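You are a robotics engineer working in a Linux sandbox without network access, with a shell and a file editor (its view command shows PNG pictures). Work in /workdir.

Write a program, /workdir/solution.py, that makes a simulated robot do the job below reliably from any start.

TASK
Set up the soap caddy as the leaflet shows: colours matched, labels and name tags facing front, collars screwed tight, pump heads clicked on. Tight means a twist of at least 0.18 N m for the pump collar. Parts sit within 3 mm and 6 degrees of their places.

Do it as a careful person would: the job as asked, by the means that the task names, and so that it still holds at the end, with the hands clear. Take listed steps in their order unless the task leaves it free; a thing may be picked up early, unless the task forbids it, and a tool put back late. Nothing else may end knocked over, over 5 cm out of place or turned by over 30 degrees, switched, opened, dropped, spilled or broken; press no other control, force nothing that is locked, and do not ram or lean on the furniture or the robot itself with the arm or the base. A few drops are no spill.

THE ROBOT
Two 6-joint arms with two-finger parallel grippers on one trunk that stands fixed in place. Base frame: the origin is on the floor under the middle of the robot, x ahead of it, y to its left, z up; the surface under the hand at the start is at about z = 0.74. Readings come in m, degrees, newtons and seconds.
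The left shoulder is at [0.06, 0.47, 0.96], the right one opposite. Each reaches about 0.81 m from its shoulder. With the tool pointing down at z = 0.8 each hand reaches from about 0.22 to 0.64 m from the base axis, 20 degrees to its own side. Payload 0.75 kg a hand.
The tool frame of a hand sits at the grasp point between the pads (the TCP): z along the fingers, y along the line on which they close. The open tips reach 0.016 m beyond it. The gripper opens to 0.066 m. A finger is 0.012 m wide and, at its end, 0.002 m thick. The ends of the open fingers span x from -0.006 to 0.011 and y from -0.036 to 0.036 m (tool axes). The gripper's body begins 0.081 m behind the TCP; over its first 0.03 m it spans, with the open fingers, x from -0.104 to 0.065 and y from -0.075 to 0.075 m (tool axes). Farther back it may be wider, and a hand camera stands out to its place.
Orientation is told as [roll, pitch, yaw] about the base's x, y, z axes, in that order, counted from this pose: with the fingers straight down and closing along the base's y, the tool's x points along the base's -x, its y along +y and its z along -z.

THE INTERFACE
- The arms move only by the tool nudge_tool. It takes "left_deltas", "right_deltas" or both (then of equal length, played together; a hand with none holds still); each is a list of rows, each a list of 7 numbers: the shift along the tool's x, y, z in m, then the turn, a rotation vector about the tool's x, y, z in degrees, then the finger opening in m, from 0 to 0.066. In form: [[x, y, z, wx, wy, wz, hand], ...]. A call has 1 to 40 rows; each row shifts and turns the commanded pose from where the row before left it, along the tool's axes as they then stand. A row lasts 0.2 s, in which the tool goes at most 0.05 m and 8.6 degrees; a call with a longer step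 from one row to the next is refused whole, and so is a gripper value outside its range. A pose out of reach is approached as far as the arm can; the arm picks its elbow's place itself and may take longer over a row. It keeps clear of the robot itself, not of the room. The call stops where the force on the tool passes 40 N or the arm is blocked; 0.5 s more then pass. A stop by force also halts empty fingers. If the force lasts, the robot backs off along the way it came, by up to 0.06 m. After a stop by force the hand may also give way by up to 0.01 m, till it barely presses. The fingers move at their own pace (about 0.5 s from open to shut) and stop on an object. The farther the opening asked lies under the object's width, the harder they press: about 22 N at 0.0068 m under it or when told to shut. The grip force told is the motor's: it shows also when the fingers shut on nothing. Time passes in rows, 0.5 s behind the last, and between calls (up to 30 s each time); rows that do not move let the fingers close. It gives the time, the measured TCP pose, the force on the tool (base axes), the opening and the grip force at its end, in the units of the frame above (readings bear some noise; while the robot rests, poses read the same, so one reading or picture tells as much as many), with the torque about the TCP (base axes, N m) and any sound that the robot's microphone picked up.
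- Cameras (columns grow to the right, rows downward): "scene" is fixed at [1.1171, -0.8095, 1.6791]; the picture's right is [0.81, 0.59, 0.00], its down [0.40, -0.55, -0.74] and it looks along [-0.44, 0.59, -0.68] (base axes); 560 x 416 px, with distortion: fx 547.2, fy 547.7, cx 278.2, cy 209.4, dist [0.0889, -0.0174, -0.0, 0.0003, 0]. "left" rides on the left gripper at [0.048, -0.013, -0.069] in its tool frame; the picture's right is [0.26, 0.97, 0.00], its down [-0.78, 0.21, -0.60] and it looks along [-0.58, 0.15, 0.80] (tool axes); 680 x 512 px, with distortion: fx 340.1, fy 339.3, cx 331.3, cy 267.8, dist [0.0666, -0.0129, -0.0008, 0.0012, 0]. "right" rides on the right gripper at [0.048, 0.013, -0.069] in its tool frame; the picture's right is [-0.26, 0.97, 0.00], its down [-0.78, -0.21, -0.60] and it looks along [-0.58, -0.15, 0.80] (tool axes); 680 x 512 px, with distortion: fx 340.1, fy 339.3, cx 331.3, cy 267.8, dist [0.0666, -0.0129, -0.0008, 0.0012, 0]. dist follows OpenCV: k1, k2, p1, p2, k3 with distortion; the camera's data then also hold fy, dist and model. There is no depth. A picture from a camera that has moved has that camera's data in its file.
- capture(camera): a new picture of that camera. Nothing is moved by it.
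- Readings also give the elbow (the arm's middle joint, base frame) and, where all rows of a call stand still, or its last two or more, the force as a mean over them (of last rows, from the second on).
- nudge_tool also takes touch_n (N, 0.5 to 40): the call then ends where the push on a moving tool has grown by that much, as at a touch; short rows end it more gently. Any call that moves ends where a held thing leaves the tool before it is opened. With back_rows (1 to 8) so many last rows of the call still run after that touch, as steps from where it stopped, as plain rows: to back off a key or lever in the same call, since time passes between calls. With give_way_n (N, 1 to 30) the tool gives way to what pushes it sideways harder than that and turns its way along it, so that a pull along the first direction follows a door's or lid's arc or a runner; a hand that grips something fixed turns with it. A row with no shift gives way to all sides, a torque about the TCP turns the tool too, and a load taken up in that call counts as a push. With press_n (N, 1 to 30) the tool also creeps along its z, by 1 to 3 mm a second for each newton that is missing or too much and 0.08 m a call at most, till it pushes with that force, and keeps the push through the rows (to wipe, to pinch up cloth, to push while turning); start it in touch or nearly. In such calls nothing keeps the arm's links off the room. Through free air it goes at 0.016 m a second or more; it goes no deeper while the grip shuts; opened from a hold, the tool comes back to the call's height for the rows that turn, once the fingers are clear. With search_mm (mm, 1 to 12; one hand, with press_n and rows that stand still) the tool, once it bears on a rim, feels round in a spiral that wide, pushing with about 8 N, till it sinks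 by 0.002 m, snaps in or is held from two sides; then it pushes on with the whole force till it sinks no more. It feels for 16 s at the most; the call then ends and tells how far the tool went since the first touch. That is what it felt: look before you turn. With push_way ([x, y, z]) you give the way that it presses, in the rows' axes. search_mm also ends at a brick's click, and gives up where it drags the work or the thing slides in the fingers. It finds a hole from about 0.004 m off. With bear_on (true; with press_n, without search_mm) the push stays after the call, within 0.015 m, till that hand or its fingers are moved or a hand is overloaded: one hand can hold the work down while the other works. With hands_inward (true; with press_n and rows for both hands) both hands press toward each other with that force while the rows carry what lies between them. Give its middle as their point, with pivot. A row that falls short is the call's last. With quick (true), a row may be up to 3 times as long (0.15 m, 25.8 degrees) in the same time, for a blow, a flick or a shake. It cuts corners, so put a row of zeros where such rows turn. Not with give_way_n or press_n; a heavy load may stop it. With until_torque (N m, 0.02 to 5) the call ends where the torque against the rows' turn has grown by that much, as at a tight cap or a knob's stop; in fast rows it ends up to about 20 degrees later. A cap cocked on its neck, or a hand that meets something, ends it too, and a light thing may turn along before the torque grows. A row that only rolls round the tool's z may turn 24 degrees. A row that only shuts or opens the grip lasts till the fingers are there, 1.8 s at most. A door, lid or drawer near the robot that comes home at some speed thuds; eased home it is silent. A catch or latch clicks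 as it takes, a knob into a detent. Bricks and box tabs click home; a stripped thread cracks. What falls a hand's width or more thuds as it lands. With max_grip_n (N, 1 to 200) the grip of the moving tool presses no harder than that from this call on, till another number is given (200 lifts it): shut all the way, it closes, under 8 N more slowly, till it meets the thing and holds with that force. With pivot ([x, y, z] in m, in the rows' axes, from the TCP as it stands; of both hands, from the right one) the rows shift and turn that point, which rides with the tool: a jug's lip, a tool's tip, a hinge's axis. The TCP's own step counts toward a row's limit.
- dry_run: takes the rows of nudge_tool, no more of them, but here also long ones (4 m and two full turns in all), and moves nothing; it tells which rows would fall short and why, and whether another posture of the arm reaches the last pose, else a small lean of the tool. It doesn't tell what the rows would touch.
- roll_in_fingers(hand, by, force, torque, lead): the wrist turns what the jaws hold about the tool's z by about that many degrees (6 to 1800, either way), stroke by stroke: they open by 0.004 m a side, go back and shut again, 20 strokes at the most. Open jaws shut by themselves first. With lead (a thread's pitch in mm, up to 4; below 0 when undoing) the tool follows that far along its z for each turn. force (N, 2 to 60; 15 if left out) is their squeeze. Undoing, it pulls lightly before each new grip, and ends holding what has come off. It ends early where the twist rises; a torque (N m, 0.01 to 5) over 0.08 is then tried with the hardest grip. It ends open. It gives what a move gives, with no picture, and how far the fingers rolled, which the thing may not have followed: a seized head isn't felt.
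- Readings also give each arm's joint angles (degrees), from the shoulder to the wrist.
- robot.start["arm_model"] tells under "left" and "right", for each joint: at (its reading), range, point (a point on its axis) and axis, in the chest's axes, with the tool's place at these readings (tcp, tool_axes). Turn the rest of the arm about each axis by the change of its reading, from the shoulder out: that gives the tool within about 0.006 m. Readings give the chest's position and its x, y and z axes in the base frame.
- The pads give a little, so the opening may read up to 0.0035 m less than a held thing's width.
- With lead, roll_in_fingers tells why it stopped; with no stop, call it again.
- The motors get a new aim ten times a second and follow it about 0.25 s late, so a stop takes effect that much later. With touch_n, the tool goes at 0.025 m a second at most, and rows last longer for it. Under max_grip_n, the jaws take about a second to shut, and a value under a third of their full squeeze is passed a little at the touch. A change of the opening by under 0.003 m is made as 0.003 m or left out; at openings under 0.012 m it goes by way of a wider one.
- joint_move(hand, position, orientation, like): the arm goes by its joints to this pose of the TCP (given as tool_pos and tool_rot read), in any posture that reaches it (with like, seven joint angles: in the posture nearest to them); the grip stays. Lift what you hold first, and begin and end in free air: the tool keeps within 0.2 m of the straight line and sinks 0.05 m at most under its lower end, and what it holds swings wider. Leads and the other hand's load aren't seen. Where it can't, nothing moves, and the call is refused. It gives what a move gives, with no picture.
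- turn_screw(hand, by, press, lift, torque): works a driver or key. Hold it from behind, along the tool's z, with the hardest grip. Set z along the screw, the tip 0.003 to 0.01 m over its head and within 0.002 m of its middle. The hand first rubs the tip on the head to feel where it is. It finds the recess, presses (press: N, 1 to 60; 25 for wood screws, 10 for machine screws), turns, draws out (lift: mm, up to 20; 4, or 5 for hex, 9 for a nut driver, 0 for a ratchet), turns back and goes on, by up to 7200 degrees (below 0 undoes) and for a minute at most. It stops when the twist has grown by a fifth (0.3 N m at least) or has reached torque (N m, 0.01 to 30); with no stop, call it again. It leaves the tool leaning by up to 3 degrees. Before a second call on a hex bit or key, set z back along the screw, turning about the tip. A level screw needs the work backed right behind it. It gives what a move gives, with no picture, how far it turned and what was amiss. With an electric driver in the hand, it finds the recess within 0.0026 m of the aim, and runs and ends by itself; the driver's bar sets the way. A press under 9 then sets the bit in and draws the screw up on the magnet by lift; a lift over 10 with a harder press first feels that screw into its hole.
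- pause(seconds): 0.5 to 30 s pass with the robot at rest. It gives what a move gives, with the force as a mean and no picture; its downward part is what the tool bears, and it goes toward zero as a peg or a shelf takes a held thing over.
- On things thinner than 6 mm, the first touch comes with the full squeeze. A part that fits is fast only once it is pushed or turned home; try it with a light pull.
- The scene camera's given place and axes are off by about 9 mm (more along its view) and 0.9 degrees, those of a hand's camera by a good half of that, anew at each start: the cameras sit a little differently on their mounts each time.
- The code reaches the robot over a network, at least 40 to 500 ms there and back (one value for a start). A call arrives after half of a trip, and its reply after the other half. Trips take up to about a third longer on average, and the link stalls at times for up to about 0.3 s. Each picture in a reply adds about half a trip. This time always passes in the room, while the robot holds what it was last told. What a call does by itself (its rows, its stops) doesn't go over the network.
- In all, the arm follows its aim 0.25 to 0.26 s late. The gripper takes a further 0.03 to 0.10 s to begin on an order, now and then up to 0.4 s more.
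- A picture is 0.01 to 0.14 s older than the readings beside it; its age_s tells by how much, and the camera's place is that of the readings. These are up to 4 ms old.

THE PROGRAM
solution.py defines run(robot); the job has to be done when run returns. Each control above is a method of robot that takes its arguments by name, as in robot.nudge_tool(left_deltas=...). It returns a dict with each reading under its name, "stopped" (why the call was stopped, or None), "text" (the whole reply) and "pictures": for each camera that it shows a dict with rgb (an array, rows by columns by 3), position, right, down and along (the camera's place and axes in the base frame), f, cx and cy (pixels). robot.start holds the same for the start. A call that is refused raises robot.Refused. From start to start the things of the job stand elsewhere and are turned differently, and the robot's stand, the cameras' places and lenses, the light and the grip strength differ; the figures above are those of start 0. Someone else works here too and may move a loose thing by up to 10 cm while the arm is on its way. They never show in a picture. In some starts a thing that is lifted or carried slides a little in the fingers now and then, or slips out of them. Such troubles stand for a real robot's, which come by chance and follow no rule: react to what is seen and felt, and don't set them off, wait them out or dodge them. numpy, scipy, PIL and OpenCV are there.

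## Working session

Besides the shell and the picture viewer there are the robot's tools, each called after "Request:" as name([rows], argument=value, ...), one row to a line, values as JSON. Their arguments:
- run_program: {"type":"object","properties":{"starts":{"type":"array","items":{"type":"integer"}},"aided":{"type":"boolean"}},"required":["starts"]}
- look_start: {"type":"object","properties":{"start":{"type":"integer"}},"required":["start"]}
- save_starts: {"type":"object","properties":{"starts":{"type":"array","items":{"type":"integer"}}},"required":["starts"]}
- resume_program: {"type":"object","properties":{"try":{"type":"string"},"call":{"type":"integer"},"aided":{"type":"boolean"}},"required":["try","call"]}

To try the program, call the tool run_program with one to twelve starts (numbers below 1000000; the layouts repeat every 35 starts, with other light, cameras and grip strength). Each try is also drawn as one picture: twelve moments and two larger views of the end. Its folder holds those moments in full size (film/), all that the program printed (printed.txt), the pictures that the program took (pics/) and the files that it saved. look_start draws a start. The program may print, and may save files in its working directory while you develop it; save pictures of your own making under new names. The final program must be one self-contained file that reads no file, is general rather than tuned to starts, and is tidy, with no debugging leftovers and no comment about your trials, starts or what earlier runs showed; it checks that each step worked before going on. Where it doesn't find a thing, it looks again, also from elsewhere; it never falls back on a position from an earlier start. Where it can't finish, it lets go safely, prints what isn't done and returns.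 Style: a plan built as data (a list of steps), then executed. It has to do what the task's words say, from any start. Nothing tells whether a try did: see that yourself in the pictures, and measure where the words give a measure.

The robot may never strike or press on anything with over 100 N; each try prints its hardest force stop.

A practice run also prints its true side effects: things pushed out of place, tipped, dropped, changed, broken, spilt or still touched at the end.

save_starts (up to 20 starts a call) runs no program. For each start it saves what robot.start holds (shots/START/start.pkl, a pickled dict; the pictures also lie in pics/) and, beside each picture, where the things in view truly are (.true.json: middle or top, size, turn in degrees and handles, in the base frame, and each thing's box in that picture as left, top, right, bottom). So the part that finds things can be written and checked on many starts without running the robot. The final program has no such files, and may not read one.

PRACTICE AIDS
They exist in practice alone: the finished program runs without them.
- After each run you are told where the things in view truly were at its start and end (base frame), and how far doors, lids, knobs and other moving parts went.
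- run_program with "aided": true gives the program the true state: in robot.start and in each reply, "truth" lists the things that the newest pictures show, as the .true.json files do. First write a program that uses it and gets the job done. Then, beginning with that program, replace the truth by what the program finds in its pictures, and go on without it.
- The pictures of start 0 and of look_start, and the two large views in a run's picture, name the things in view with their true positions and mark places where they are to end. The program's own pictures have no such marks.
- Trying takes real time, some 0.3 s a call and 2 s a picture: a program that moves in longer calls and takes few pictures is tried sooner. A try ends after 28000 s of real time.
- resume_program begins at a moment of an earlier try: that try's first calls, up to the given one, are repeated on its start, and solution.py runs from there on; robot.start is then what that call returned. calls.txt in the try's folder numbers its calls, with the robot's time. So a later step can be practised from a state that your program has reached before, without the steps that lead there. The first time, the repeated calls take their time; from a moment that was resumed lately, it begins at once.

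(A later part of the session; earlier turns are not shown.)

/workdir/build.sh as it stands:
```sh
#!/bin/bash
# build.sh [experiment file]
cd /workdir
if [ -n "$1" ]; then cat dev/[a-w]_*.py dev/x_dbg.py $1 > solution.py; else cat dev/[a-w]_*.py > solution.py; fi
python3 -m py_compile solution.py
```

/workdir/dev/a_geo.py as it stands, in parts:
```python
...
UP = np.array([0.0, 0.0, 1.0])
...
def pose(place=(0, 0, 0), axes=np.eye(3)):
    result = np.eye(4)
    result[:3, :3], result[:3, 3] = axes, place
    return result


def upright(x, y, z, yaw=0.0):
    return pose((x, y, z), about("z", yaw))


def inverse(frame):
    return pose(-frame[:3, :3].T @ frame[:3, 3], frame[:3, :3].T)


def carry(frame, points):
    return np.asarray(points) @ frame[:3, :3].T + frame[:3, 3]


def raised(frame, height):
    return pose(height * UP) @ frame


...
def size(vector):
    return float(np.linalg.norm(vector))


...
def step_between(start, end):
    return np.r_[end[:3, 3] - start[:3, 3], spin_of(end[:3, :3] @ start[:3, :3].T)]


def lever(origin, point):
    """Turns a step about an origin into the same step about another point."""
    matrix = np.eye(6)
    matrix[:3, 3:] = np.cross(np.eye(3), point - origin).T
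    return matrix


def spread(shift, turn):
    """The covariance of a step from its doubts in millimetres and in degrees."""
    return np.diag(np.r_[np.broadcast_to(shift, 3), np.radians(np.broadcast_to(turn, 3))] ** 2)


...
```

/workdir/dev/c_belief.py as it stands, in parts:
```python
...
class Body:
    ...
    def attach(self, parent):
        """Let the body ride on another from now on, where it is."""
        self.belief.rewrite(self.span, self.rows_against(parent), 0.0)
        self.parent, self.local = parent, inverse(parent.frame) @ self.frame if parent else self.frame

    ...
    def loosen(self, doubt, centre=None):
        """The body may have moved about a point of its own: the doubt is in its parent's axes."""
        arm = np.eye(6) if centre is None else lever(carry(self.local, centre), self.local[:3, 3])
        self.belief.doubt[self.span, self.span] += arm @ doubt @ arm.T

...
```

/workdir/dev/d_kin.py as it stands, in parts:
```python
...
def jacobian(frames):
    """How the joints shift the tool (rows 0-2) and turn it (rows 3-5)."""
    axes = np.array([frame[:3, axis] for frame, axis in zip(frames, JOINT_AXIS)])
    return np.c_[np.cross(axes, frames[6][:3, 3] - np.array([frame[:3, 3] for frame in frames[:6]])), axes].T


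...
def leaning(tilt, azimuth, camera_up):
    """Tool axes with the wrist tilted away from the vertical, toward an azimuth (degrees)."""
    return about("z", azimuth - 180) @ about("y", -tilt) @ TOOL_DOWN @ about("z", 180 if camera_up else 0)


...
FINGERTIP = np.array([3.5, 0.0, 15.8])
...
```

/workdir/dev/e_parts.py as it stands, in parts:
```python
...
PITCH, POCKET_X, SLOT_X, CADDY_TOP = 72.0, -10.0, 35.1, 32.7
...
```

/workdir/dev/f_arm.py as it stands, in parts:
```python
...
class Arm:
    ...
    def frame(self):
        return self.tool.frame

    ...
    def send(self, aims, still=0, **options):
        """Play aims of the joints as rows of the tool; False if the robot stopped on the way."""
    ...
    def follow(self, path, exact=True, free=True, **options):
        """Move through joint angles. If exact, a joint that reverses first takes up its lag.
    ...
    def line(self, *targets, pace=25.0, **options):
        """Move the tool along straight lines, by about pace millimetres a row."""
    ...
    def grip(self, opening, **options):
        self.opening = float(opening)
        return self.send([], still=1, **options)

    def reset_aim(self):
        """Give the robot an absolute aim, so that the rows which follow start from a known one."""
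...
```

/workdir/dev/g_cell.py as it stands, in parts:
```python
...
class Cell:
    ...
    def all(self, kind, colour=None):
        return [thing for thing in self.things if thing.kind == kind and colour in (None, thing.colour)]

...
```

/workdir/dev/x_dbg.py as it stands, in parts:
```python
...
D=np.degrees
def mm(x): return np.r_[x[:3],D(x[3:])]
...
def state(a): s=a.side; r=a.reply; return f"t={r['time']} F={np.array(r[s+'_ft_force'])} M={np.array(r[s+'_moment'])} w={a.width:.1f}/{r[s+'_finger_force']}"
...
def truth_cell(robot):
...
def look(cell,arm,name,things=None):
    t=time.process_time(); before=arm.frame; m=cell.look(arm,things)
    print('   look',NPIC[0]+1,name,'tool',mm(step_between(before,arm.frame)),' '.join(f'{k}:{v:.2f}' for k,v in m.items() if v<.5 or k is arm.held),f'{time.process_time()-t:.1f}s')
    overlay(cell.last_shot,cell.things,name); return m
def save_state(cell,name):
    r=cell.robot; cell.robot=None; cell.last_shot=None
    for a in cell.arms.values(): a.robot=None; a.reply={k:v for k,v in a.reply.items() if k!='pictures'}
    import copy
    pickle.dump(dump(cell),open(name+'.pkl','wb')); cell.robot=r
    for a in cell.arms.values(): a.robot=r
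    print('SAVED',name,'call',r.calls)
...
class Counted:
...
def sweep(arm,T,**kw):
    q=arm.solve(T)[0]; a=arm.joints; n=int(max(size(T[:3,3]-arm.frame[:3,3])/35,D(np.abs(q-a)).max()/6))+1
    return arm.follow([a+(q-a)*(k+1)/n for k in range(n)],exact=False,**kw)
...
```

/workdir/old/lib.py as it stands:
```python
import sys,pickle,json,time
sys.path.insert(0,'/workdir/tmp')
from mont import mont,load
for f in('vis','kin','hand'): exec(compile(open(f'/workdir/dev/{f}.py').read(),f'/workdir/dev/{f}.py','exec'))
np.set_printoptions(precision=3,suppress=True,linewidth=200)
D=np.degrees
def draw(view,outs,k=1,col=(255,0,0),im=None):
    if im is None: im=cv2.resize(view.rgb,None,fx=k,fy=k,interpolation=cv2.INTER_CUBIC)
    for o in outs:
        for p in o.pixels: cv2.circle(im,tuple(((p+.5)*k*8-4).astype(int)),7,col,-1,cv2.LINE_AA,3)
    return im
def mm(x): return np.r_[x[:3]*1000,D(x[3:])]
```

```bash
cd /workdir && cat dev/e_parts.py dev/f_arm.py dev/g_cell.py
```

```text
# ---------------------------------------------------------------------- the kit

COLOURS = ("teal", "orange", "purple")
TONES = {"teal": unit([0, -1, 0.1]), "orange": unit([0, 0.8, -0.6]), "purple": unit([0, 0.3, 0.95])}
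WARM = unit([0, 0.75, -0.65])
PITCH, POCKET_X, SLOT_X, CADDY_TOP = 72.0, -10.0, 35.1, 32.7
TRAY_FLOOR, BOTTLE_TOP = 4.0, 119.0


def kit_shapes():
    block = box(-45.2, 45.2, -112.2, 112.2, 0, CADDY_TOP)
    holes = [ring for y in (-PITCH, 0, PITCH) for ring in (
        rounded(25.4, 25.4, 6.1, CADDY_TOP, POCKET_X, y),
        box(SLOT_X - 2.2, SLOT_X + 2.2, y - 22.3, y + 22.3, 0, CADDY_TOP)[1])]
    label = np.array([(25, 16.8, 92.3), (25, -16.8, 92.3), (25, -16.8, 44.8), (25, 16.8, 44.8)])
    nozzle = [circle(radius, x)[:, [2, 0, 1]] + [0, 0, z] for radius, x, z in ((5.3, 8, 16.9), (3.05, 39.5, 14.2))]
    prong = np.array([(5.3, 10.9), (-8.4, 10.9), (-11.3, 9.8), (-7.3, 7.15), (6.5, 7.15)])
    corner = np.array([(11.6, 6), (5.3, 10.9), (6.5, 7.15)])
    sheet = [np.array([(x, 210.3, z), (x - 2, 210.3, z), (x - 2, -210.3, z), (x, -210.3, z)])
             for x, z in ((-99.5, 4.4), (-251.3, 265.1))]
    return {
        "caddy": Shape([block], [(block[1], 1)] + [(ring, -1) for ring in holes]),
        "tray": Shape([[rounded(150, 135, 11.8, 0), rounded(150, 135, 11.8, 9.8)]]),
        "rack": Shape([box(-17.1, 17.1, -112.2, 112.2, 114.4, 118.4)], creases=True),
        "leaflet": Shape([sheet]),
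        "bottle": Shape([[rounded(25, 25, 9.5, 0), rounded(25, 25, 9.5, 97.9), circle(13, 105)],
                         turned((11.7, 103), (11.7, BOTTLE_TOP))], [(circle(9.6, BOTTLE_TOP), -1), (label, 1)]),
        "tag": Shape([box(-2.1, 2.1, -22, 22, 0, 36)], creases=True),
        "pump": Shape([turned((12.1, 111.5), (12.1, 113.1)), turned((6.6, 113.1), (6.6, 128.5)),
                       turned((3.9, 128.5), (3.9, 142), (3.1, 143)), turned((2, 70), (8, 83.4), (8, 111.5)),
                       turned((2, 0), (2, 70))], [(circle(3.1, 143), 1), (circle(12.1, 113.1), 1)]),
        "collar": Shape([turned((15.8, 0), (15.8, 14.8), (15.1, 16))], [(circle(6.5, 16), -1), (circle(15.1, 16), 1)]),
        "head": Shape([turned((11.8, 0), (11.8, 16)), turned((13, 16), (13, 18.9), (11, 21)), nozzle]),
        "clip": Shape([prism(piece[::way] * [1, way], 0, 12) for piece in (prong, corner) for way in (1, -1)]
                      + [prism([(11.6, 6), (6.5, 7.15), (6.5, -7.15), (11.6, -6)], 0, 12),
                         box(10.6, 24.7, -3.6, 3.6, 0, 12)]),
    }


SHAPES = kit_shapes()


# ---------------------------------------------------------------------- moving a soft arm

class Trouble(Exception):
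    """A step did not go as it should."""


def between(start, end, share):
    return shifted(start, share * step_between(start, end))


class Arm:
    """One arm. Its joints trail their aims by an amount that depends on the way they last moved, so
    every aim is set ahead by that lag, and the lag is learnt from the readings."""

    LAG = np.radians([[0.1, 0.5, 0.85, 0.12, 0.25, 0.12], [-0.1, -0.5, 0.1, -0.12, -0.1, -0.12]])

    def __init__(self, robot, belief, stand, side):
        self.robot, self.side, self.held = robot, side, None
        self.reply, self.joints = robot.start, read_joints(side, robot.start)
        self.aim, self.ways, self.learnt = self.joints, np.zeros(6, int), np.zeros((2, 6))
        self.opening = self.width = 1000 * robot.start[side + "_gripper_width"]
        self.shoulder = Body(belief, stand, shoulder_of(side), spread(6, 0.5))
        self.linkage = Linkage(belief, self.shoulder, self.joints)
        self.tool = Body(belief, self.linkage, np.eye(4), spread(1, 0.3), fingers(self.width))
        view = View(robot.start["pictures"][side])
        stated = inverse(read_tool(side, robot.start)) @ view.stated
        self.camera = Body(belief, self.tool, fit_mount(view, stated, self.width)[0], spread(0.2, 0.06))

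    @property
    def frame(self):
        return self.tool.frame

    def solve(self, tools):
        """The joint readings at which the tool truly has these poses, and the wrist's distances."""
        true, span = joints_for(inverse(self.shoulder.frame) @ tools @ inverse(self.tool.local))
        joints = true
        for _ in range(2):
            joints = joints + true - self.linkage.true_joints(joints)
        return joints, span

    def lag(self, joints, ways):
        """How far each joint rests from its aim after moving down (way 0) or up (way 1)."""
        frames = chain(joints)
        heading = frames[0][:3, 0]
        load = heading @ (0.006 * frames[2] + 0.0105 * frames[4] + 0.004 * frames[6])[:3, 3]
        lag = self.LAG + self.learnt
        lag[:, 1] += np.radians([0.16, 0.1]) * load
        return lag[ways, np.arange(6)]

    def note(self, reply):
        self.reply, self.width = reply, 1000 * reply[self.side + "_gripper_width"]
        self.tool.shape = fingers(self.width)
        self.joints = read_joints(self.side, reply)
        self.linkage.moved_to(self.joints)

    def send(self, aims, still=0, **options):
        """Play aims of the joints as rows of the tool; False if the robot stopped on the way."""
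        rows, last = [], chain(self.aim)[6]
        for aim in aims:
            target = chain(aim)[6]
            step = step_between(np.eye(4), inverse(last) @ target)
            count = int(max(size(step[:3]) / 48, np.degrees(size(step[3:])) / 8.4)) + 1
            start = last
            for k in range(count):
                now = between(start, target, (k + 1) / count)
                step = step_between(np.eye(4), inverse(last) @ now)
                rows.append(np.r_[step[:3] / 1000, np.degrees(step[3:]), self.opening / 1000].tolist())
                last = now
        rows += [[0.0] * 6 + [self.opening / 1000]] * still
        for first in range(0, len(rows), 40):
            self.note(self.robot.nudge_tool(**{self.side + "_deltas": rows[first:first + 40]}, **options))
            if self.reply["stopped"]:
                self.aim = self.joints
                return False
        self.aim = aims[-1] if aims else self.aim
        return True

    def follow(self, path, exact=True, free=True, **options):
        """Move through joint angles. If exact, a joint that reverses first takes up its lag.
        free: nothing is touched, so that what is missed at the end is lag."""
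        aims, last, moved = [], self.joints, np.zeros(6, bool)
        for joints in path:
            moving = np.abs(joints - last) > np.radians(0.02)
            ways = np.where(moving, joints > last, self.ways).astype(int)
            if exact and (ways != self.ways)[:3].any():
                aims.append(last - self.lag(last, ways))
            aims.append(joints - self.lag(joints, ways))
            last, self.ways, moved = np.where(moving, joints, last), ways, moved | moving
        if not self.send(aims, still=int(exact), **options):
            return False
        if free:
            miss = np.clip(self.joints - path[-1], -0.01, 0.01)
            self.learnt[self.ways, np.arange(6)] += 0.65 * miss * moved
            self.learnt[1 - self.ways, np.arange(6)] += 0.2 * miss * moved
        return True

    def line(self, *targets, pace=25.0, **options):
        """Move the tool along straight lines, by about pace millimetres a row."""
        tools, last = [], self.frame
        for target in targets:
            step = step_between(last, target)
            count = int(max(size(step[:3]), 250 * size(step[3:])) / pace) + 1
            tools += [between(last, target, (k + 1) / count) for k in range(count)]
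            last = target
        return self.follow(list(self.solve(np.array(tools))[0]), **options)

    def grip(self, opening, **options):
        self.opening = float(opening)
        return self.send([], still=1, **options)

    def reset_aim(self):
        """Give the robot an absolute aim, so that the rows which follow start from a known one."""
        self.aim = self.joints - self.lag(self.joints, self.ways)
        tool, sign = shoulder_of(self.side) @ chain(self.aim)[6], SIGN[self.side]
        self.note(self.robot.joint_move(
            hand=self.side, position=(tool[:3, 3] / 1000).tolist(),
            orientation=Rotation.from_matrix(tool[:3, :3] @ TOOL_DOWN).as_euler("xyz", degrees=True).tolist(),
            like=np.insert(np.degrees(self.aim) * [sign, 1, 1, sign, 1, sign], 2, 0).tolist()))


# ---------------------------------------------------------------------- the table and what is on it

class Thing(Body):
    def __init__(self, belief, kind, local, doubt, colour=None, tone=None):
        super().__init__(belief, None, local, doubt, SHAPES[kind], TONES[colour] if colour else tone)
        self.kind, self.colour, self.lost = kind, colour, False

    def __str__(self):
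        return f"{self.colour} {self.kind}" if self.colour else self.kind


def flat(shift, turn):
    """The doubt of something that stands on a level surface."""
    return spread((shift, shift, 0.05), (0.05, 0.05, turn))


class Cell:
    """The robot, the kit, and looking at the kit."""

    def __init__(self, robot, stand):
        self.robot, self.belief = robot, Belief()
        self.stand = Body(self.belief, None, stand, spread((4, 4, 3), (0.2, 0.2, 0.5)))
        self.arms = {side: Arm(robot, self.belief, self.stand, side) for side in SIGN}
        self.things = []

    def add(self, kind, local, doubt, colour=None, tone=None):
        self.things.append(Thing(self.belief, kind, local, doubt, colour, tone))
        return self.things[-1]

    def all(self, kind, colour=None):
        return [thing for thing in self.things if thing.kind == kind and colour in (None, thing.colour)]

    def shot(self, arm):
        view = View(self.robot.capture(camera=arm.side)["pictures"][arm.side])
        shot = Shot(view, arm.camera)
        shot.screens = [(arm.tool, 1.0)] + [(thing, 0.4) for thing in self.things
                                            if thing.kind != "tray" and not thing.lost and shot.may_show(thing)]
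        return shot

    def fit(self, shot, things):
        """Fit things to a picture, first those whose places are well known, then the others one by one.
        Returns how well each that should show there matches."""
        shown = [thing for thing in things if not thing.lost and shot.may_show(thing)
                 and len(shot.outline(thing)) >= 12]
        vague = [thing for thing in shown if thing.doubt_against(thing.parent) > 3]
        matches = self.fit_together(shot, [thing for thing in shown if thing not in vague], 0.45)
        for thing in vague:
            if len(shot.outline(thing)) > 0.55 * len(shot.outline(thing, whole=True)):
                matches.update(self.fit_together(shot, [thing], 0.65))
        return matches

    def fit_together(self, shot, things, least):
        kept, matches = self.belief.keep(), {}
        while things:
            start = search(self.belief, shot, things)
            adjust(self.belief, shot, things, (4, 3, 2, 1.4, 1) if start.any() else (2.5, 1.6, 1.2, 1), start)
            matches.update({thing: shot.outline(thing).match() for thing in things})
            worst = min(matches[thing] for thing in things)
            if worst > least:
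                break
            self.belief.restore(kept)
            things = [thing for thing in things if matches[thing] > min(least, worst + 0.15)]
        return matches

    def look(self, arm, things=None):
        self.last_shot = self.shot(arm)
        return self.fit(self.last_shot, self.things if things is None else things)
```

```bash
cd /workdir && cat dev/x_dbg.py exp/e5.py exp/e6.py; cat tmp/lib.py tmp/ov.py
```

```text
import pickle, time, os, sys
np.set_printoptions(precision=2,suppress=True,linewidth=220)
D=np.degrees
def mm(x): return np.r_[x[:3],D(x[3:])]
NPIC=[0]
def overlay(shot,things,name,k=1):
    im=shot.view.rgb.copy()
    for t in things:
        if getattr(t,'lost',False) or not shot.may_show(t): continue
        for p in shot.outline(t,spacing=5.).pixels: cv2.circle(im,tuple((p*8).astype(int)),5,(255,0,0) if getattr(t,'colour',0)!='orange' else (0,0,255),-1,cv2.LINE_AA,3)
    NPIC[0]+=1; cv2.putText(im,f'{NPIC[0]} {name}',(5,20),0,.6,(255,255,0),2)
    cv2.imwrite(f'o{NPIC[0]:03d}.jpg',im[...,::-1],[1,92])
_note=Arm.note
def note(self,reply):
    _note(self,reply)
    extra=[l for l in reply['text'].split('\n') if not l.startswith(('left_','right_','time','chest','right joints','left joints','stops so far'))]
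    if extra: print('      !',reply['time'],extra)
Arm.note=note
def state(a): s=a.side; r=a.reply; return f"t={r['time']} F={np.array(r[s+'_ft_force'])} M={np.array(r[s+'_moment'])} w={a.width:.1f}/{r[s+'_finger_force']}"
def kit_of(truth):
    b=np.mean([t['centre'] for t in truth if t['name']=='square pump bottle'],0)*1000; p=np.mean([t['centre'] for t in truth if t['name']=='dip tube pump'],0)*1000
    d=p-b; yaw=np.arctan2(d[1],d[0])-np.arctan2(580,-22); R=spin([0,0,yaw]); o=b+R@[40,290,0]; o[2]=740
    return pose(o,R)
def truth_cell(robot):
    K=kit_of(robot.start['truth']); cell=Cell(robot,inverse(K)); cell.K=K
    cell.add('caddy',upright(30,0,0),flat(8,2),tone=WARM)
    for y in(-290,290): cell.add('tray',upright(50,y,0),flat(.3,.05),tone=WARM)
    cell.add('rack',upright(-62,290,0),flat(.3,.1)); cell.add('leaflet',upright(0,0,0),flat(2,.5))
    for i,(k,yw,hy) in enumerate(zip((-1,0,1),(4,8,-6),(15,-10,0))):
        for kind,x,cols,a in(('bottle',-40,('purple','teal','orange'),yw),('tag',55,('orange','purple','teal'),0),('clip',130.3,('teal','orange','purple'),0)):
            cell.add(kind,upright(x,-290+k*85,4,a),flat(.5,1),cols[i])
        cell.add('pump',upright(-62,290+k*72,8),spread((1.5,1.5,.2),(1,1,0)),tone=BRIGHT)
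        cell.add('collar',upright(35,290+k*85,4),flat(.5,0))
        cell.add('head',upright(115,290+k*85,4,hy),flat(.5,2),tone=-BRIGHT)
    return cell
def look(cell,arm,name,things=None):
    t=time.process_time(); before=arm.frame; m=cell.look(arm,things)
    print('   look',NPIC[0]+1,name,'tool',mm(step_between(before,arm.frame)),' '.join(f'{k}:{v:.2f}' for k,v in m.items() if v<.5 or k is arm.held),f'{time.process_time()-t:.1f}s')
    overlay(cell.last_shot,cell.things,name); return m
def save_state(cell,name):
    r=cell.robot; cell.robot=None; cell.last_shot=None
    for a in cell.arms.values(): a.robot=None; a.reply={k:v for k,v in a.reply.items() if k!='pictures'}
    import copy
    pickle.dump(dump(cell),open(name+'.pkl','wb')); cell.robot=r
    for a in cell.arms.values(): a.robot=r
    print('SAVED',name,'call',r.calls)
def dump(cell):
    import io
    class P(pickle.Pickler):
        def persistent_id(self,o):
            if isinstance(o,type) and globals().get(o.__name__) is o and o.__module__==Cell.__module__: return ('class',o.__name__)
            if isinstance(o,Shape):
                for k,v in SHAPES.items():
                    if v is o: return ('shape',k)
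    f=io.BytesIO(); P(f).dump(cell); return f.getvalue()
def load_state(path,robot):
    import io
    class U(pickle.Unpickler):
        def persistent_load(self,p): return globals()[p[1]] if p[0]=='class' else SHAPES[p[1]]
    cell=U(io.BytesIO(pickle.load(open(path,'rb')))).load(); cell.robot=robot
    for a in cell.arms.values(): a.robot=robot
    return cell
class Counted:
    def __init__(s,r): s.r=r; s.calls=0; s.start=r.start; s.Refused=r.Refused
    def __getattr__(s,n):
        f=getattr(s.r,n)
        def g(**k): s.calls+=1; return f(**k)
        return g
def sweep(arm,T,**kw):
    q=arm.solve(T)[0]; a=arm.joints; n=int(max(size(T[:3,3]-arm.frame[:3,3])/35,D(np.abs(q-a)).max()/6))+1
    return arm.follow([a+(q-a)*(k+1)/n for k in range(n)],exact=False,**kw)
def settle(arm,T,n=4,tol=.5,**kw):
    for i in range(n):
        arm.line(T() if callable(T) else T,**kw); e=mm(step_between(T() if callable(T) else T,arm.frame)); print('   settle',e,D(arm.joints-arm.aim))
        if size(e[:3])<tol: break
def grasp(point,axes,depth=3.):
    return pose(np.array(point)-axes@(FINGERTIP-[0,0,depth]),axes)
def run(robot):
    robot=Counted(robot); cell=truth_cell(robot); R=cell.arms['right']; L=cell.arms['left']; B=cell.belief
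    caddy=cell.all('caddy')[0]
    for a,g in((R,-1),(L,1)):
        a.reset_aim(); print(state(a))
        sweep(a,pose((0,g*280,290),leaning(0,180,0))); look(cell,a,'a')
        sweep(a,pose((40,g*240,240),leaning(0,180,0))); look(cell,a,'b')
        sweep(a,pose((80,g*270,230),leaning(20,180,1))); look(cell,a,'c')
        sweep(a,pose((40,g*110,230),leaning(30,180-g*20,1))); look(cell,a,'d')
        sweep(a,pose((60,g*290,230),leaning(10,180,1))); look(cell,a,'e')
    save_state(cell,'s0')
    tag=cell.all('tag','teal')[0]
    G=grasp((0,0,30),leaning(20,180,1))
    R.grip(60); R.line(raised(tag.frame@G,50)); look(cell,R,'hover')
    for i in range(3):
        settle(R,raised(tag.frame@G,20-4*i),3,.1); look(cell,R,'hover')
    settle(R,tag.frame@G,2); look(cell,R,'at')
    R.grip(0); print(state(R)); R.grip(0); print(state(R))
    tag.attach(R.tool); R.held=tag; tag.loosen(spread(1,2))
    look(cell,R,'gripped')
    R.line(raised(R.frame,30),pace=10); print(state(R)); look(cell,R,'lifted'); print(mm(step_between(inverse(G),tag.local)))
    goal=lambda h: caddy.frame@upright(SLOT_X,-72,CADDY_TOP+h)@inverse(tag.local)
    R.line(raised(R.frame,30),goal(40)); look(cell,R,'over')
    settle(R,lambda:goal(8),2); look(cell,R,'over')
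    settle(R,lambda:goal(3),3,.4); look(cell,R,'over'); print('rel',mm(step_between(upright(SLOT_X,-72,CADDY_TOP),inverse(caddy.frame)@tag.frame)))
    save_state(cell,'s1')
    for h in(1,-2,-5,-8,-12,-16,-20,-24):
        R.line(goal(h),pace=2,free=False); e=mm(step_between(goal(h),R.frame)); print(h,e,state(R)); tag.loosen(spread(.3,1),(0,0,30))
        look(cell,R,f'in{h}'); print('rel',mm(step_between(upright(SLOT_X,-72,CADDY_TOP),inverse(caddy.frame)@tag.frame)))
        if e[2]>6: break
    R.grip(60); tag.attach(caddy); R.held=None; tag.loosen(spread(1,2)); R.line(raised(R.frame,30)); look(cell,R,'after'); print('rel',mm(step_between(upright(SLOT_X,-72,CADDY_TOP),tag.local)))
    save_state(cell,'s2')
def run(robot):
    robot=Counted(robot); cell=truth_cell(robot); a=cell.arms['right']; g=-1
    a.reset_aim()
    sweep(a,pose((0,g*280,290),leaning(0,180,0))); look(cell,a,'a')
    sweep(a,pose((80,g*270,230),leaning(20,180,1))); look(cell,a,'c')
    sweep(a,pose((40,g*110,200),leaning(25,180-g*20,1))); look(cell,a,'d')
    a.line(pose((50,-70,75),leaning(25,200,1))); look(cell,a,'d')
    a.line(pose((55,-65,65),leaning(25,200,1))); look(cell,a,'d')
    caddy=cell.all('caddy')[0]; out=[]; q0=a.joints.copy(); c0=a.aim.copy()
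    dq=np.radians([.03,.05,-.06,.05,.05,.05])
    for k in range(48):
        still=0 if k<24 else 3
        a.send([c0+dq*(k+1)],still=still); r1=read_tool('right',a.reply); j1=a.joints
        v=View(robot.capture(camera='right')['pictures']['right'])
        r2=read_tool('right',robot.pause(seconds=.5))
        b=Belief(); cam=Body(b,None,a.camera.frame,spread(3,1)); cd=Body(b,None,caddy.frame,spread(0,0),caddy.shape,caddy.tone)
        tl=Body(b,cam,inverse(a.camera.local),spread(0,0),a.tool.shape)
        adjust(b,Shot(v,cam,[(tl,1.)]),[cd],(4,3,2,1.4,1,.8))
        out.append((shoulder_of('right')@chain(a.aim)[6],r1,v.stated@inverse(a.stated_mount),r2,cell.K@tl.frame))
    pickle.dump(out,open('st.pkl','wb'))
import sys,pickle,json,time,glob
sys.path.insert(0,'/workdir/tmp')
from mont import mont,load
for f in sorted(glob.glob('/workdir/dev/[a-w]_*.py')): exec(compile(open(f).read(),f,'exec'))
np.set_printoptions(precision=3,suppress=True,linewidth=200)
D=np.degrees
def draw(view,outs,k=1,col=(255,0,0),im=None):
    if im is None: im=cv2.resize(view.rgb,None,fx=k,fy=k,interpolation=cv2.INTER_CUBIC)
    for o in outs:
        for p in o.pixels: cv2.circle(im,tuple(((p+.5)*k*8-4).astype(int)),7,col,-1,cv2.LINE_AA,3)
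    return im
def mm(x): return np.r_[x[:3],D(x[3:])]
import sys,glob,cv2,numpy as np
# ov.py run i j k ... [-z scale] [-c x,y,size]
a=sys.argv[1:]; run=glob.glob('/workdir/runs/%03d_*'%int(a[0]))[0]; z=.75; crop=None; ids=[]; cols=None
i=1
while i<len(a):
    if a[i]=='-z': z=float(a[i+1]); i+=2
    elif a[i]=='-n': cols=int(a[i+1]); i+=2
    elif a[i]=='-c': crop=list(map(int,a[i+1].split(','))); i+=2
    elif ':' in a[i]: p=list(map(int,a[i].split(':'))); ids+=list(range(p[0],p[1]+1,*p[2:])); i+=1
    else: ids.append(int(a[i])); i+=1
ims=[]
for k in ids:
    im=cv2.imread(f'{run}/o{k:03d}.jpg')
    if im is None: continue
    if crop:
        x,y,s=crop; im=im[max(y-s//2,0):y+s//2,max(x-s//2,0):x+s//2].copy()
    im=cv2.resize(im,None,fx=z,fy=z,interpolation=cv2.INTER_CUBIC if z>1 else cv2.INTER_AREA)
    if crop: cv2.putText(im,str(k),(5,18),0,.6,(0,255,255),2)
    ims.append(im)
h=max(i.shape[0] for i in ims); w=max(i.shape[1] for i in ims); cols=cols or max(1,min(len(ims),1600//w)); rows=-(-len(ims)//cols)
M=np.zeros((rows*h,cols*w,3),np.uint8)
for k,i in enumerate(ims): M[k//cols*h:k//cols*h+i.shape[0],k%cols*w:k%cols*w+i.shape[1]]=i
cv2.imwrite('/workdir/tmp/a.png',M)
```

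View /workdir/start0/pics/000_scene.png

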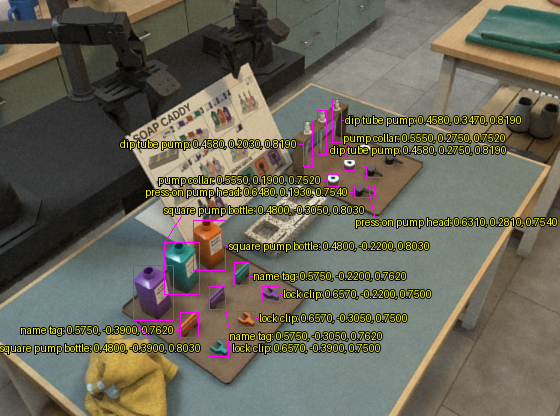

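```bash
cd /workdir && cat exp/e7.py exp/e8.py tmp/t5.py; ls runs/012_start7 | head; ls shots/0 shots/0/pics; cat tmp/c.py; cat runs/012_start7/calls.txt | tail -3
```

```text
def run(robot):
    robot=Counted(robot); cell=load_state('/workdir/runs/010_start7/s1.pkl',robot); R=cell.arms['right']
    caddy=cell.all('caddy')[0]; tag=R.held
    goal=lambda x,y,h,yaw=0: caddy.frame@upright(SLOT_X+x,-72+y,CADDY_TOP+h,yaw)@inverse(tag.local)
    rel=lambda: mm(step_between(upright(SLOT_X,-72,CADDY_TOP),inverse(caddy.frame)@tag.frame))
    for x,y,yaw in((3,0,0),(1.2,0,0),(-1.2,0,0),(2,0,0),(-2,0,0),(0,1.5,0),(0,-2.5,0),(0,0,3),(0,3.5,0)):
        print('OFFSET',x,y,yaw)
        settle(R,goal(x,y,6,yaw),1); settle(R,goal(x,y,3,yaw),2,.4); 
        for h in (-1,-5):
            R.line(goal(x,y,h,yaw),pace=2,free=False); print(h,rel(),state(R))
        tag.loosen(spread(.1,1),(0,0,30)); look(cell,R,'in'); print('    ',rel())
        R.line(raised(R.frame,8),pace=4,free=False)
def run(robot):
    robot=Counted(robot); cell=load_state('/workdir/runs/010_start7/s1.pkl',robot); R=cell.arms['right']
    R.line(raised(R.frame,40)); R.learnt*=0
    rng=np.random.default_rng(1); q0=R.joints.copy(); out=[]; ways=np.ones(6,int); d=np.zeros(6)
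    for k in range(150):
        flip=(rng.random(6)<.25)|(d*(2*ways-1)>1.2); ways=np.where(flip,1-ways,ways)
        step=rng.choice([0,.05,.1,.2,.4],6)*(2*ways-1); d+=step
        aim=q0+np.radians(d)-R.lag(q0,ways); n=1 if k<75 else 4
        pre=q0+np.radians(d-step)-R.lag(q0,ways)
        R.send([pre]+[pre+(aim-pre)*(i+1)/n for i in range(n)],still=1)
        out.append((d.copy(),ways.copy(),step,D(R.joints-q0),D(aim-q0),R.reply['time']))
    pickle.dump((q0,out),open('st.pkl','wb'))
from lib import *
q0,O=pickle.load(open(sorted(glob.glob('/workdir/runs/0*/st.pkl'))[-1],'rb'))
d,w,st,q,aim=[np.array([o[i] for o in O]) for i in range(5)]; print(D(q0),joints_for(chain(q0)[6])[1])
im=np.full((1200,1540,3),255,np.uint8)
for j in range(6):
    y0=100+200*j; cv2.line(im,(0,y0),(1540,y0),(200,200,200)); 
    for s in(-.5,.5): cv2.line(im,(0,int(y0+s*150)),(1540,int(y0+s*150)),(230,230,230))
    for k in range(len(d)):
        x=20+10*k; e=q[k,j]-d[k,j]; cv2.circle(im,(x,int(y0-150*e)),2+int(abs(st[k,j])*10),(255,0,0) if w[k,j] else (0,0,255),-1)
        if k: cv2.line(im,(x-10,int(y0-150*(q[k-1,j]-d[k-1,j]))),(x,int(y0-150*e)),(150,150,150))
    e=q[:,j]-d[:,j]; rev=np.r_[True,w[1:,j]!=w[:-1,j]]
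    print(j,*[f'way{a} {e[w[:,j]==a].mean():.2f}+-{e[w[:,j]==a].std():.2f} (rev {e[(w[:,j]==a)&rev].mean():.2f})' for a in(0,1)])
cv2.imwrite('a.png',im)
E=q-d
for j in range(6):
    for a in(0,1): E[w[:,j]==a,j]-=E[w[:,j]==a,j].mean()
print(np.corrcoef(E.T).round(1)); J=jacobian(chain(q0)); print(np.array([mm(J@np.radians(e)) for e in E]).std(0))
calls.txt
film
film.png
pics
printed.txt
solution.py
st.pkl
shots/0:
pics
start.pkl

shots/0/pics:
000_left.json
000_left.png
000_left.true.json
000_right.json
000_right.png
000_right.true.json
000_scene.json
000_scene.png
000_scene.true.json
import pickle,json,sys,cv2,numpy as np
from scipy.spatial.transform import Rotation as Rot
from scipy.optimize import least_squares
np.set_printoptions(precision=4,suppress=True,linewidth=200)
from mont import mont,load
R0=np.diag([-1.,1,-1])
def rpy(r,p,y): return Rot.from_euler('xyz',[r,p,y],degrees=True).as_matrix()@R0
def rv(v): return Rot.from_rotvec(v).as_matrix()
def camR(p): 
    M=np.array([p['right'],p['down'],p['along']]).T
    u,_,vt=np.linalg.svd(M); return u@vt
def proj(pic,P,R=None,t=None):
    if R is None: R=camR(pic); t=np.array(pic['position'])
    Q=(np.asarray(P)-t)@R
    x=Q[...,0]/Q[...,2]; y=Q[...,1]/Q[...,2]; k1,k2,p1,p2,k3=pic['dist']
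    r2=x*x+y*y; d=1+k1*r2+k2*r2*r2
    return np.stack([pic['f']*(x*d+2*p1*x*y+p2*(r2+2*x*x))+pic['cx'],pic['fy']*(y*d+p1*(r2+2*y*y)+2*p2*x*y)+pic['cy']],-1)
def corners(t):
    s=np.array(t['size'])/2
    C=np.array([[a,b,c] for a in(-1,1) for b in(-1,1) for c in(-1,1)])*s
    return C@rv([0,0,np.radians(t['yaw'])]).T+t['centre']
def ray(pic,uv,R=None):
    if R is None: R=camR(pic)
    K=np.array([[pic['f'],0,pic['cx']],[0,pic['fy'],pic['cy']],[0,0,1]])
    n=cv2.undistortPoints(np.array(uv,float).reshape(-1,1,2),K,np.array(pic['dist'],float)).reshape(-1,2)
    return np.c_[n,np.ones(len(n))]@R.T
def onz(pic,uv,z,R=None,t=None):
    d=ray(pic,uv,R); t=np.array(pic['position']) if t is None else t
    return t+d*((z-t[2])/d[:,2])[:,None]
def truth(s): return json.load(open(f'/workdir/shots/{s}/pics/000_scene.true.json'))['things']
def kit(s):
    T=truth(s)
    b=sorted([t['centre'] for t in T if t['name']=='square pump bottle'],key=lambda c:c[1])
    p=sorted([t['centre'] for t in T if t['name']=='dip tube pump'],key=lambda c:c[1])
    d=np.mean(p,0)-np.mean(b,0); yaw=np.arctan2(d[1],d[0])-np.arctan2(0.58,-0.022)
    R=rv([0,0,yaw]); o=np.mean(b,0)+R@[0.04,0.29,0]; o[2]=0.74
    return R,o,yaw
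def ortho(pic,Rk,o,z,ext=(-0.35,0.25,-0.5,0.5),ppm=1500,R=None,t=None):
    xs=np.arange(ext[0],ext[1],1/ppm); ys=np.arange(ext[2],ext[3],1/ppm)
    X,Y=np.meshgrid(xs,ys,indexing='ij'); P=np.stack([X,Y,np.full_like(X,z)],-1)@Rk.T+o
    uv=proj(pic,P,R,t).astype(np.float32)
    return cv2.remap(pic['rgb'],uv[...,0],uv[...,1],cv2.INTER_CUBIC)
203 325.3 s nudge_tool
204 327.3 s nudge_tool
205 329.4 s nudge_tool
```

```bash
cd /workdir && python3 - <<'E'
import re
s=open('dev/f_arm.py').read()
a=s.index('    def follow('); b=s.index('    def line(')
s=s[:a]+'''    def follow(self, path, exact=True, free=True, short=0.0, **options):
        """Move through joint angles. If exact, a joint that reverses first takes up its play, but for the
        share short. free: nothing is touched, so that what is missed at the end is lag."""
        aims, last, began = [], self.joints, self.ways
        moved = np.zeros(6, bool)
        for joints in path:
            moving = np.abs(joints - last) > np.radians(0.01)
            ways = np.where(moving, joints > last, self.ways).astype(int)
            lag = (1 - short) * self.lag(joints, ways) + short * self.lag(joints, began)
            if exact and (ways != self.ways)[:3].any():
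                aims.append(last - lag)
            aims.append(joints - lag)
            last, self.ways, moved = np.where(moving, joints, last), ways, moved | moving
        before = self.joints
        if not self.send(aims, still=int(exact), **options):
            return False
        if free:
            miss = np.clip(self.joints - self.aim - self.lag(self.joints, self.ways), -0.012, 0.012) * moved
            stuck = moved & (np.abs(self.joints - before) < 0.25 * np.abs(path[-1] - before))
            miss -= stuck * (2 * self.ways - 1) * 0.1 * (self.LAG[0] - self.LAG[1])
            self.learnt[self.ways, np.arange(6)] += miss
            self.learnt[1 - self.ways, np.arange(6)] += miss * np.where(began == self.ways, 1.0, 0.5)
        return True

    def creep(self, target, point, weights, **options):
        """One small move toward a pose that reverses as few joints as will do.

        point: where on the tool it matters; weights: of the shifts and turns there, in the world's axes.
        """
        frames = [self.shoulder.frame @ frame for frame in self.linkage.frames]
        place = carry(self.frame, point)
        rows = weights @ lever(frames[6][:3, 3], place) @ jacobian(frames)
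        miss = weights @ self.miss(target, point)
        choices = []
        for ways in itertools.product((0, 1), repeat=6):
            signs = 2 * np.array(ways) - 1
            amounts, rest = nnls(rows * signs, miss)
            choices.append((rest ** 2 + (self.REVERSAL[ways != self.ways] ** 2).sum(), list(signs * amounts)))
        step = np.array(min(choices)[1])
        count = int(size(miss) / 4) + 1
        return self.follow([self.joints + step * (k + 1) / count for k in range(count)], short=0.15, **options)

    def miss(self, target, point):
        """The step that would bring the tool to a pose, about a point of the tool."""
        return step_between(self.frame @ pose(point), target @ pose(point))

'''+s[b:]
s=s.replace("LAG = np.radians([[0.1, 0.5, 0.85, 0.12, 0.25, 0.12], [-0.1, -0.5, 0.1, -0.12, -0.1, -0.12]])",
"LAG = np.radians([[0.1, 0.65, 0.55, 0.12, 0.25, 0.12], [-0.1, -0.35, 0.1, -0.12, -0.1, -0.12]])\n    REVERSAL = np.array([0.3, 0.8, 0.6, 0.2, 0.25, 0.05])")
open('dev/f_arm.py','w').write(s)
s=open('dev/a_geo.py').read()
s=s.replace("from scipy.spatial","from scipy.optimize import nnls\nfrom scipy.spatial")
open('dev/a_geo.py','w').write(s)
s=open('dev/e_parts.py').read()
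s=s.replace("35.1, 32.7","35.1, 33.5")
open('dev/e_parts.py','w').write(s)
E
cat >> dev/x_dbg.py <<'E'
def grasp(point,axes,depth=3.):
    return pose(np.array(point)-axes@(FINGERTIP-[0,0,depth]),axes)
WV=np.diag([1,1,.3,25,25,25.])
def servo(arm,goal,point,heights,tol=.35,W=WV,way=UP,n=6,**kw):
    for i,h in enumerate(list(heights)+[heights[-1]]*n):
        T=pose(h*way)@goal(); w0=arm.ways.copy(); arm.creep(T,point,W,**kw); e=arm.miss(T,point)
        print('   creep',h,mm(e),(arm.ways!=w0)*1,D(arm.joints-arm.aim))
        if i>=len(heights)-1 and size((W@e)[:3])<tol: break
def rel(a,b,T=np.eye(4)): return mm(step_between(T,inverse(b.frame)@a.frame))
def calib(cell):
    for a,g in((cell.arms['right'],-1),(cell.arms['left'],1)):
        a.reset_aim()
        sweep(a,pose((0,g*280,290),leaning(0,180,0))); look(cell,a,'a')
        sweep(a,pose((40,g*240,240),leaning(0,180,0))); look(cell,a,'b')
        sweep(a,pose((80,g*270,230),leaning(20,180,1))); look(cell,a,'c')
        sweep(a,pose((40,g*110,230),leaning(30,180-g*20,1))); look(cell,a,'d')
        sweep(a,pose((60,g*290,230),leaning(10,180,1))); look(cell,a,'e')
E
cat > exp/e9.py <<'E'
def run(robot):
    robot=Counted(robot); cell=truth_cell(robot); calib(cell); R=cell.arms['right']; caddy=cell.all('caddy')[0]
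    save_state(cell,'s0')
    b=cell.all('bottle','orange')[0]
    G=grasp((0,0,111),leaning(22,215,1),4)
    R.grip(45); sweep(R,raised(b.frame@G,70)); look(cell,R,'hover'); R.line(raised(b.frame@G,30)); look(cell,R,'hover')
    servo(R,lambda:b.frame@G,FINGERTIP,(18,12),n=0); look(cell,R,'hover')
    servo(R,lambda:b.frame@G,FINGERTIP,(5,1,0)); look(cell,R,'at')
    R.grip(0); print(state(R))
    b.attach(R.tool); R.held=b; b.loosen(spread(.7,1),(0,0,111))
    look(cell,R,'gripped'); print(rel(b,R.tool,inverse(G)))
    R.line(raised(R.frame,20),pace=10); print(state(R)); b.loosen(spread(.3,1),(0,0,111)); look(cell,R,'lifted'); print(rel(b,R.tool,inverse(G)))
    seat=upright(POCKET_X,0,CADDY_TOP)
    goal=lambda: caddy.frame@seat@inverse(b.local)
    R.line(raised(R.frame,40),raised(goal(),30)); look(cell,R,'over'); print(rel(b,R.tool,inverse(G)))
    tip=b.local[:3,3]
    servo(R,goal,tip,(20,14),n=0); look(cell,R,'over')
    servo(R,goal,tip,(9,5,3)); look(cell,R,'over'); print('rel',rel(b,caddy,seat))
    save_state(cell,'s1')
    for h in(1,-2,-5,-9,-14,-20,-26,-32,-38):
        R.creep(raised(goal(),h),tip,WV,free=False); e=rel(b,caddy,seat); print(h,e,state(R))
        if e[2]>h+7: break
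    b.loosen(spread(.3,1),(0,0,111)); look(cell,R,'in'); print('rel',rel(b,caddy,seat))
    save_state(cell,'s2')
E
./build.sh exp/e9.py
```

```text
(no output)
```

Request:
run_program(starts=[7], aided=true)

```text
start 7: the program ran to its end; ended at 86 s after 64 calls; force stops 0; side effects: sc bottle1 is still touched; picture: runs/013_start7/film.png
truly, at the start (base frame, m): square pump bottle middle [0.429, -0.317, 0.803], turned 98.0 degrees; name tag middle [0.524, -0.232, 0.762], turned 90.0 degrees; dip tube pump middle [0.41, 0.191, 0.819], turned 90.0 degrees; lock clip middle [0.605, -0.403, 0.75], turned 90.0 degrees; square pump bottle middle [0.429, -0.232, 0.803], turned 84.0 degrees; name tag middle [0.523, -0.402, 0.762], turned 90.0 degrees; dip tube pump middle [0.41, 0.263, 0.819], turned 90.0 degrees; lock clip middle [0.606, -0.318, 0.75], turned 90.0 degrees; square pump bottle middle [0.428, -0.402, 0.803], turned 94.0 degrees; name tag middle [0.524, -0.317, 0.762], turned 90.0 degrees; dip tube pump middle [0.411, 0.335, 0.819], turned 90.0 degrees; lock clip middle [0.606, -0.233, 0.75], turned 90.0 degrees; pump collar middle [0.507, 0.178, 0.752], turned 90.0 degrees; press-on pump head middle [0.6, 0.181, 0.754], turned 105.0 degrees; pump collar middle [0.507, 0.263, 0.752], turned 90.0 degrees; press-on pump head middle [0.601, 0.26, 0.754], turned 80.0 degrees
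truly, at the end (base frame, m): square pump bottle middle [0.429, -0.317, 0.803], turned 98.0 degrees; name tag middle [0.524, -0.232, 0.762], turned 90.0 degrees; dip tube pump middle [0.41, 0.191, 0.819], turned 90.0 degrees; lock clip middle [0.605, -0.403, 0.75], turned 90.0 degrees; square pump bottle middle [0.49, -0.008, 0.833], turned 90.0 degrees; name tag middle [0.523, -0.402, 0.762], turned 90.0 degrees; dip tube pump middle [0.41, 0.263, 0.819], turned 90.0 degrees; lock clip middle [0.606, -0.318, 0.75], turned 90.0 degrees; square pump bottle middle [0.428, -0.402, 0.803], turned 94.0 degrees; name tag middle [0.524, -0.317, 0.762], turned 90.0 degrees; dip tube pump middle [0.411, 0.335, 0.819], turned 90.0 degrees; lock clip middle [0.606, -0.233, 0.75], turned 90.0 degrees; pump collar middle [0.507, 0.178, 0.752], turned 90.0 degrees; press-on pump head middle [0.6, 0.181, 0.754], turned 105.0 degrees; pump collar middle [0.507, 0.263, 0.752], turned 90.0 degrees; press-on pump head middle [0.601, 0.26, 0.754], turned 80.0 degrees
0.6   0.28] [0 0 1 0 0 0] [ 0.23  0.29  0.6  -1.08  0.02  1.45]
   look 14 at tool [-0.3   0.45  0.41  0.07 -0.08  0.02]  0.1s
t=59.0 F=[-1.7 -0.5 -0.4] M=[ 0.03 -0.01  0.01] w=23.0/26.9
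   look 15 gripped tool [ 0.13 -0.17 -0.01 -0.03 -0.   -0.01] orange bottle:0.77 0.1s
[-1.6   3.42  0.7  -1.08 -0.07 -2.36]
t=61.2 F=[ 0.7 -0.7 -3.2] M=[ 0.05 -0.13  0.05] w=23.0/26.8
   look 16 lifted tool [ 0.16  0.17  0.23  0.07 -0.04 -0.  ] orange bottle:0.74 0.2s
[-1.74  4.11  0.71 -1.35 -0.15 -2.71]
   look 17 over tool [-0.72 -0.81 -0.22  0.03 -0.03  0.1 ] orange bottle:0.69 0.2s
[-1.65  4.16  0.87 -1.47 -0.05 -2.55]
   creep 20 [ 1.72 -0.73  0.67  0.14 -0.69 -0.71] [0 0 0 1 0 0] [-0.16  0.44  1.03  0.37  0.05 -0.35]
   creep 14 [-1.84  0.   -1.8   0.63 -0.18 -0.16] [0 0 0 0 0 0] [-0.19  0.42  0.84  0.1   0.04 -0.26]
   look 18 over tool [-0.07 -0.09 -0.05  0.    0.02 -0.01] orange bottle:0.72 0.2s
   creep 9 [-0.38 -0.46 -0.43  0.77 -0.68  0.36] [0 0 0 0 0 0] [-0.13  0.36  0.94 -0.07 -0.14  0.14]
   creep 5 [-0.61 -0.26 -0.59  1.22 -0.73 -0.3 ] [0 0 0 0 0 1] [-0.12  0.56  0.5  -0.08  0.29  0.14]
   creep 3 [ 0.37 -0.98 -1.85  1.04 -0.93  0.26] [0 0 0 0 0 1] [-0.06  0.36  0.59 -0.04 -0.02  0.12]
   creep 3 [ 0.23 -1.12 -1.08  1.04 -0.87  0.12] [0 0 0 0 0 1] [-0.12  0.11  0.74  0.09 -0.16  0.22]
   creep 3 [ 0.61 -0.55  2.28  1.24 -1.04  0.13] [0 0 0 0 0 0] [-0.12  0.26  0.71  0.28 -0.06  0.24]
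   creep 3 [-0.14  1.98  2.76  1.87 -0.87 -0.04] [0 0 0 0 0 0] [-0.07  0.42  0.91 -0.06 -0.07  0.12]
   creep 3 [-0.72  0.61  2.16  1.86 -0.95  0.01] [0 0 0 0 0 1] [-0.21  0.77  0.29  0.01  0.3  -0.37]
   creep 3 [ 1.37 -0.65  2.89  1.73 -1.2   0.52] [0 0 0 0 0 0] [-0.14  0.3   0.75 -0.04 -0.11  0.01]
   creep 3 [ 1.5  -0.44  3.1   1.9  -1.21  0.25] [0 0 0 0 0 1] [-0.12  0.4   1.06  0.16 -0.38  0.31]
   look 19 over tool [ 0.11  0.16  0.2  -0.02 -0.04  0.02] pump:0.48 orange bottle:0.65 0.1s
rel [-1.26  0.47  0.11 -1.98  1.15 -0.12]
SAVED s1 call 59
1 [-1.24 -0.3   0.18 -2.16  1.18 -0.1 ] t=81.5 F=[-5.5 -6.3 -1.1] M=[ 0.13 -0.05  0.02] w=23.0/27.5
-2 [ 3.12  2.5   0.1  -1.86  0.43 -0.07] t=82.7 F=[-0.1  0.1  1.2] M=[-0.14  0.03 -0.05] w=23.0/27.0
-5 [ 3.62  2.67 -1.33  0.   -1.25 -0.45] t=84.3 F=[6.8 6.1 3.4] M=[ 0.02  0.03 -0.05] w=23.0/26.8
-9 [ 2.24  6.87 -1.79  1.25 -0.82  0.03] t=85.9 F=[3.4 4.9 1.3] M=[-0.01 -0.04 -0.04] w=23.0/27.1
   look 20 in tool [-0.18  0.18  0.25 -0.02 -0.    0.1 ] orange bottle:0.77 0.1s
rel [ 1.51  7.91 -1.71  1.65 -0.57  0.19]
SAVED s2 call 64
```

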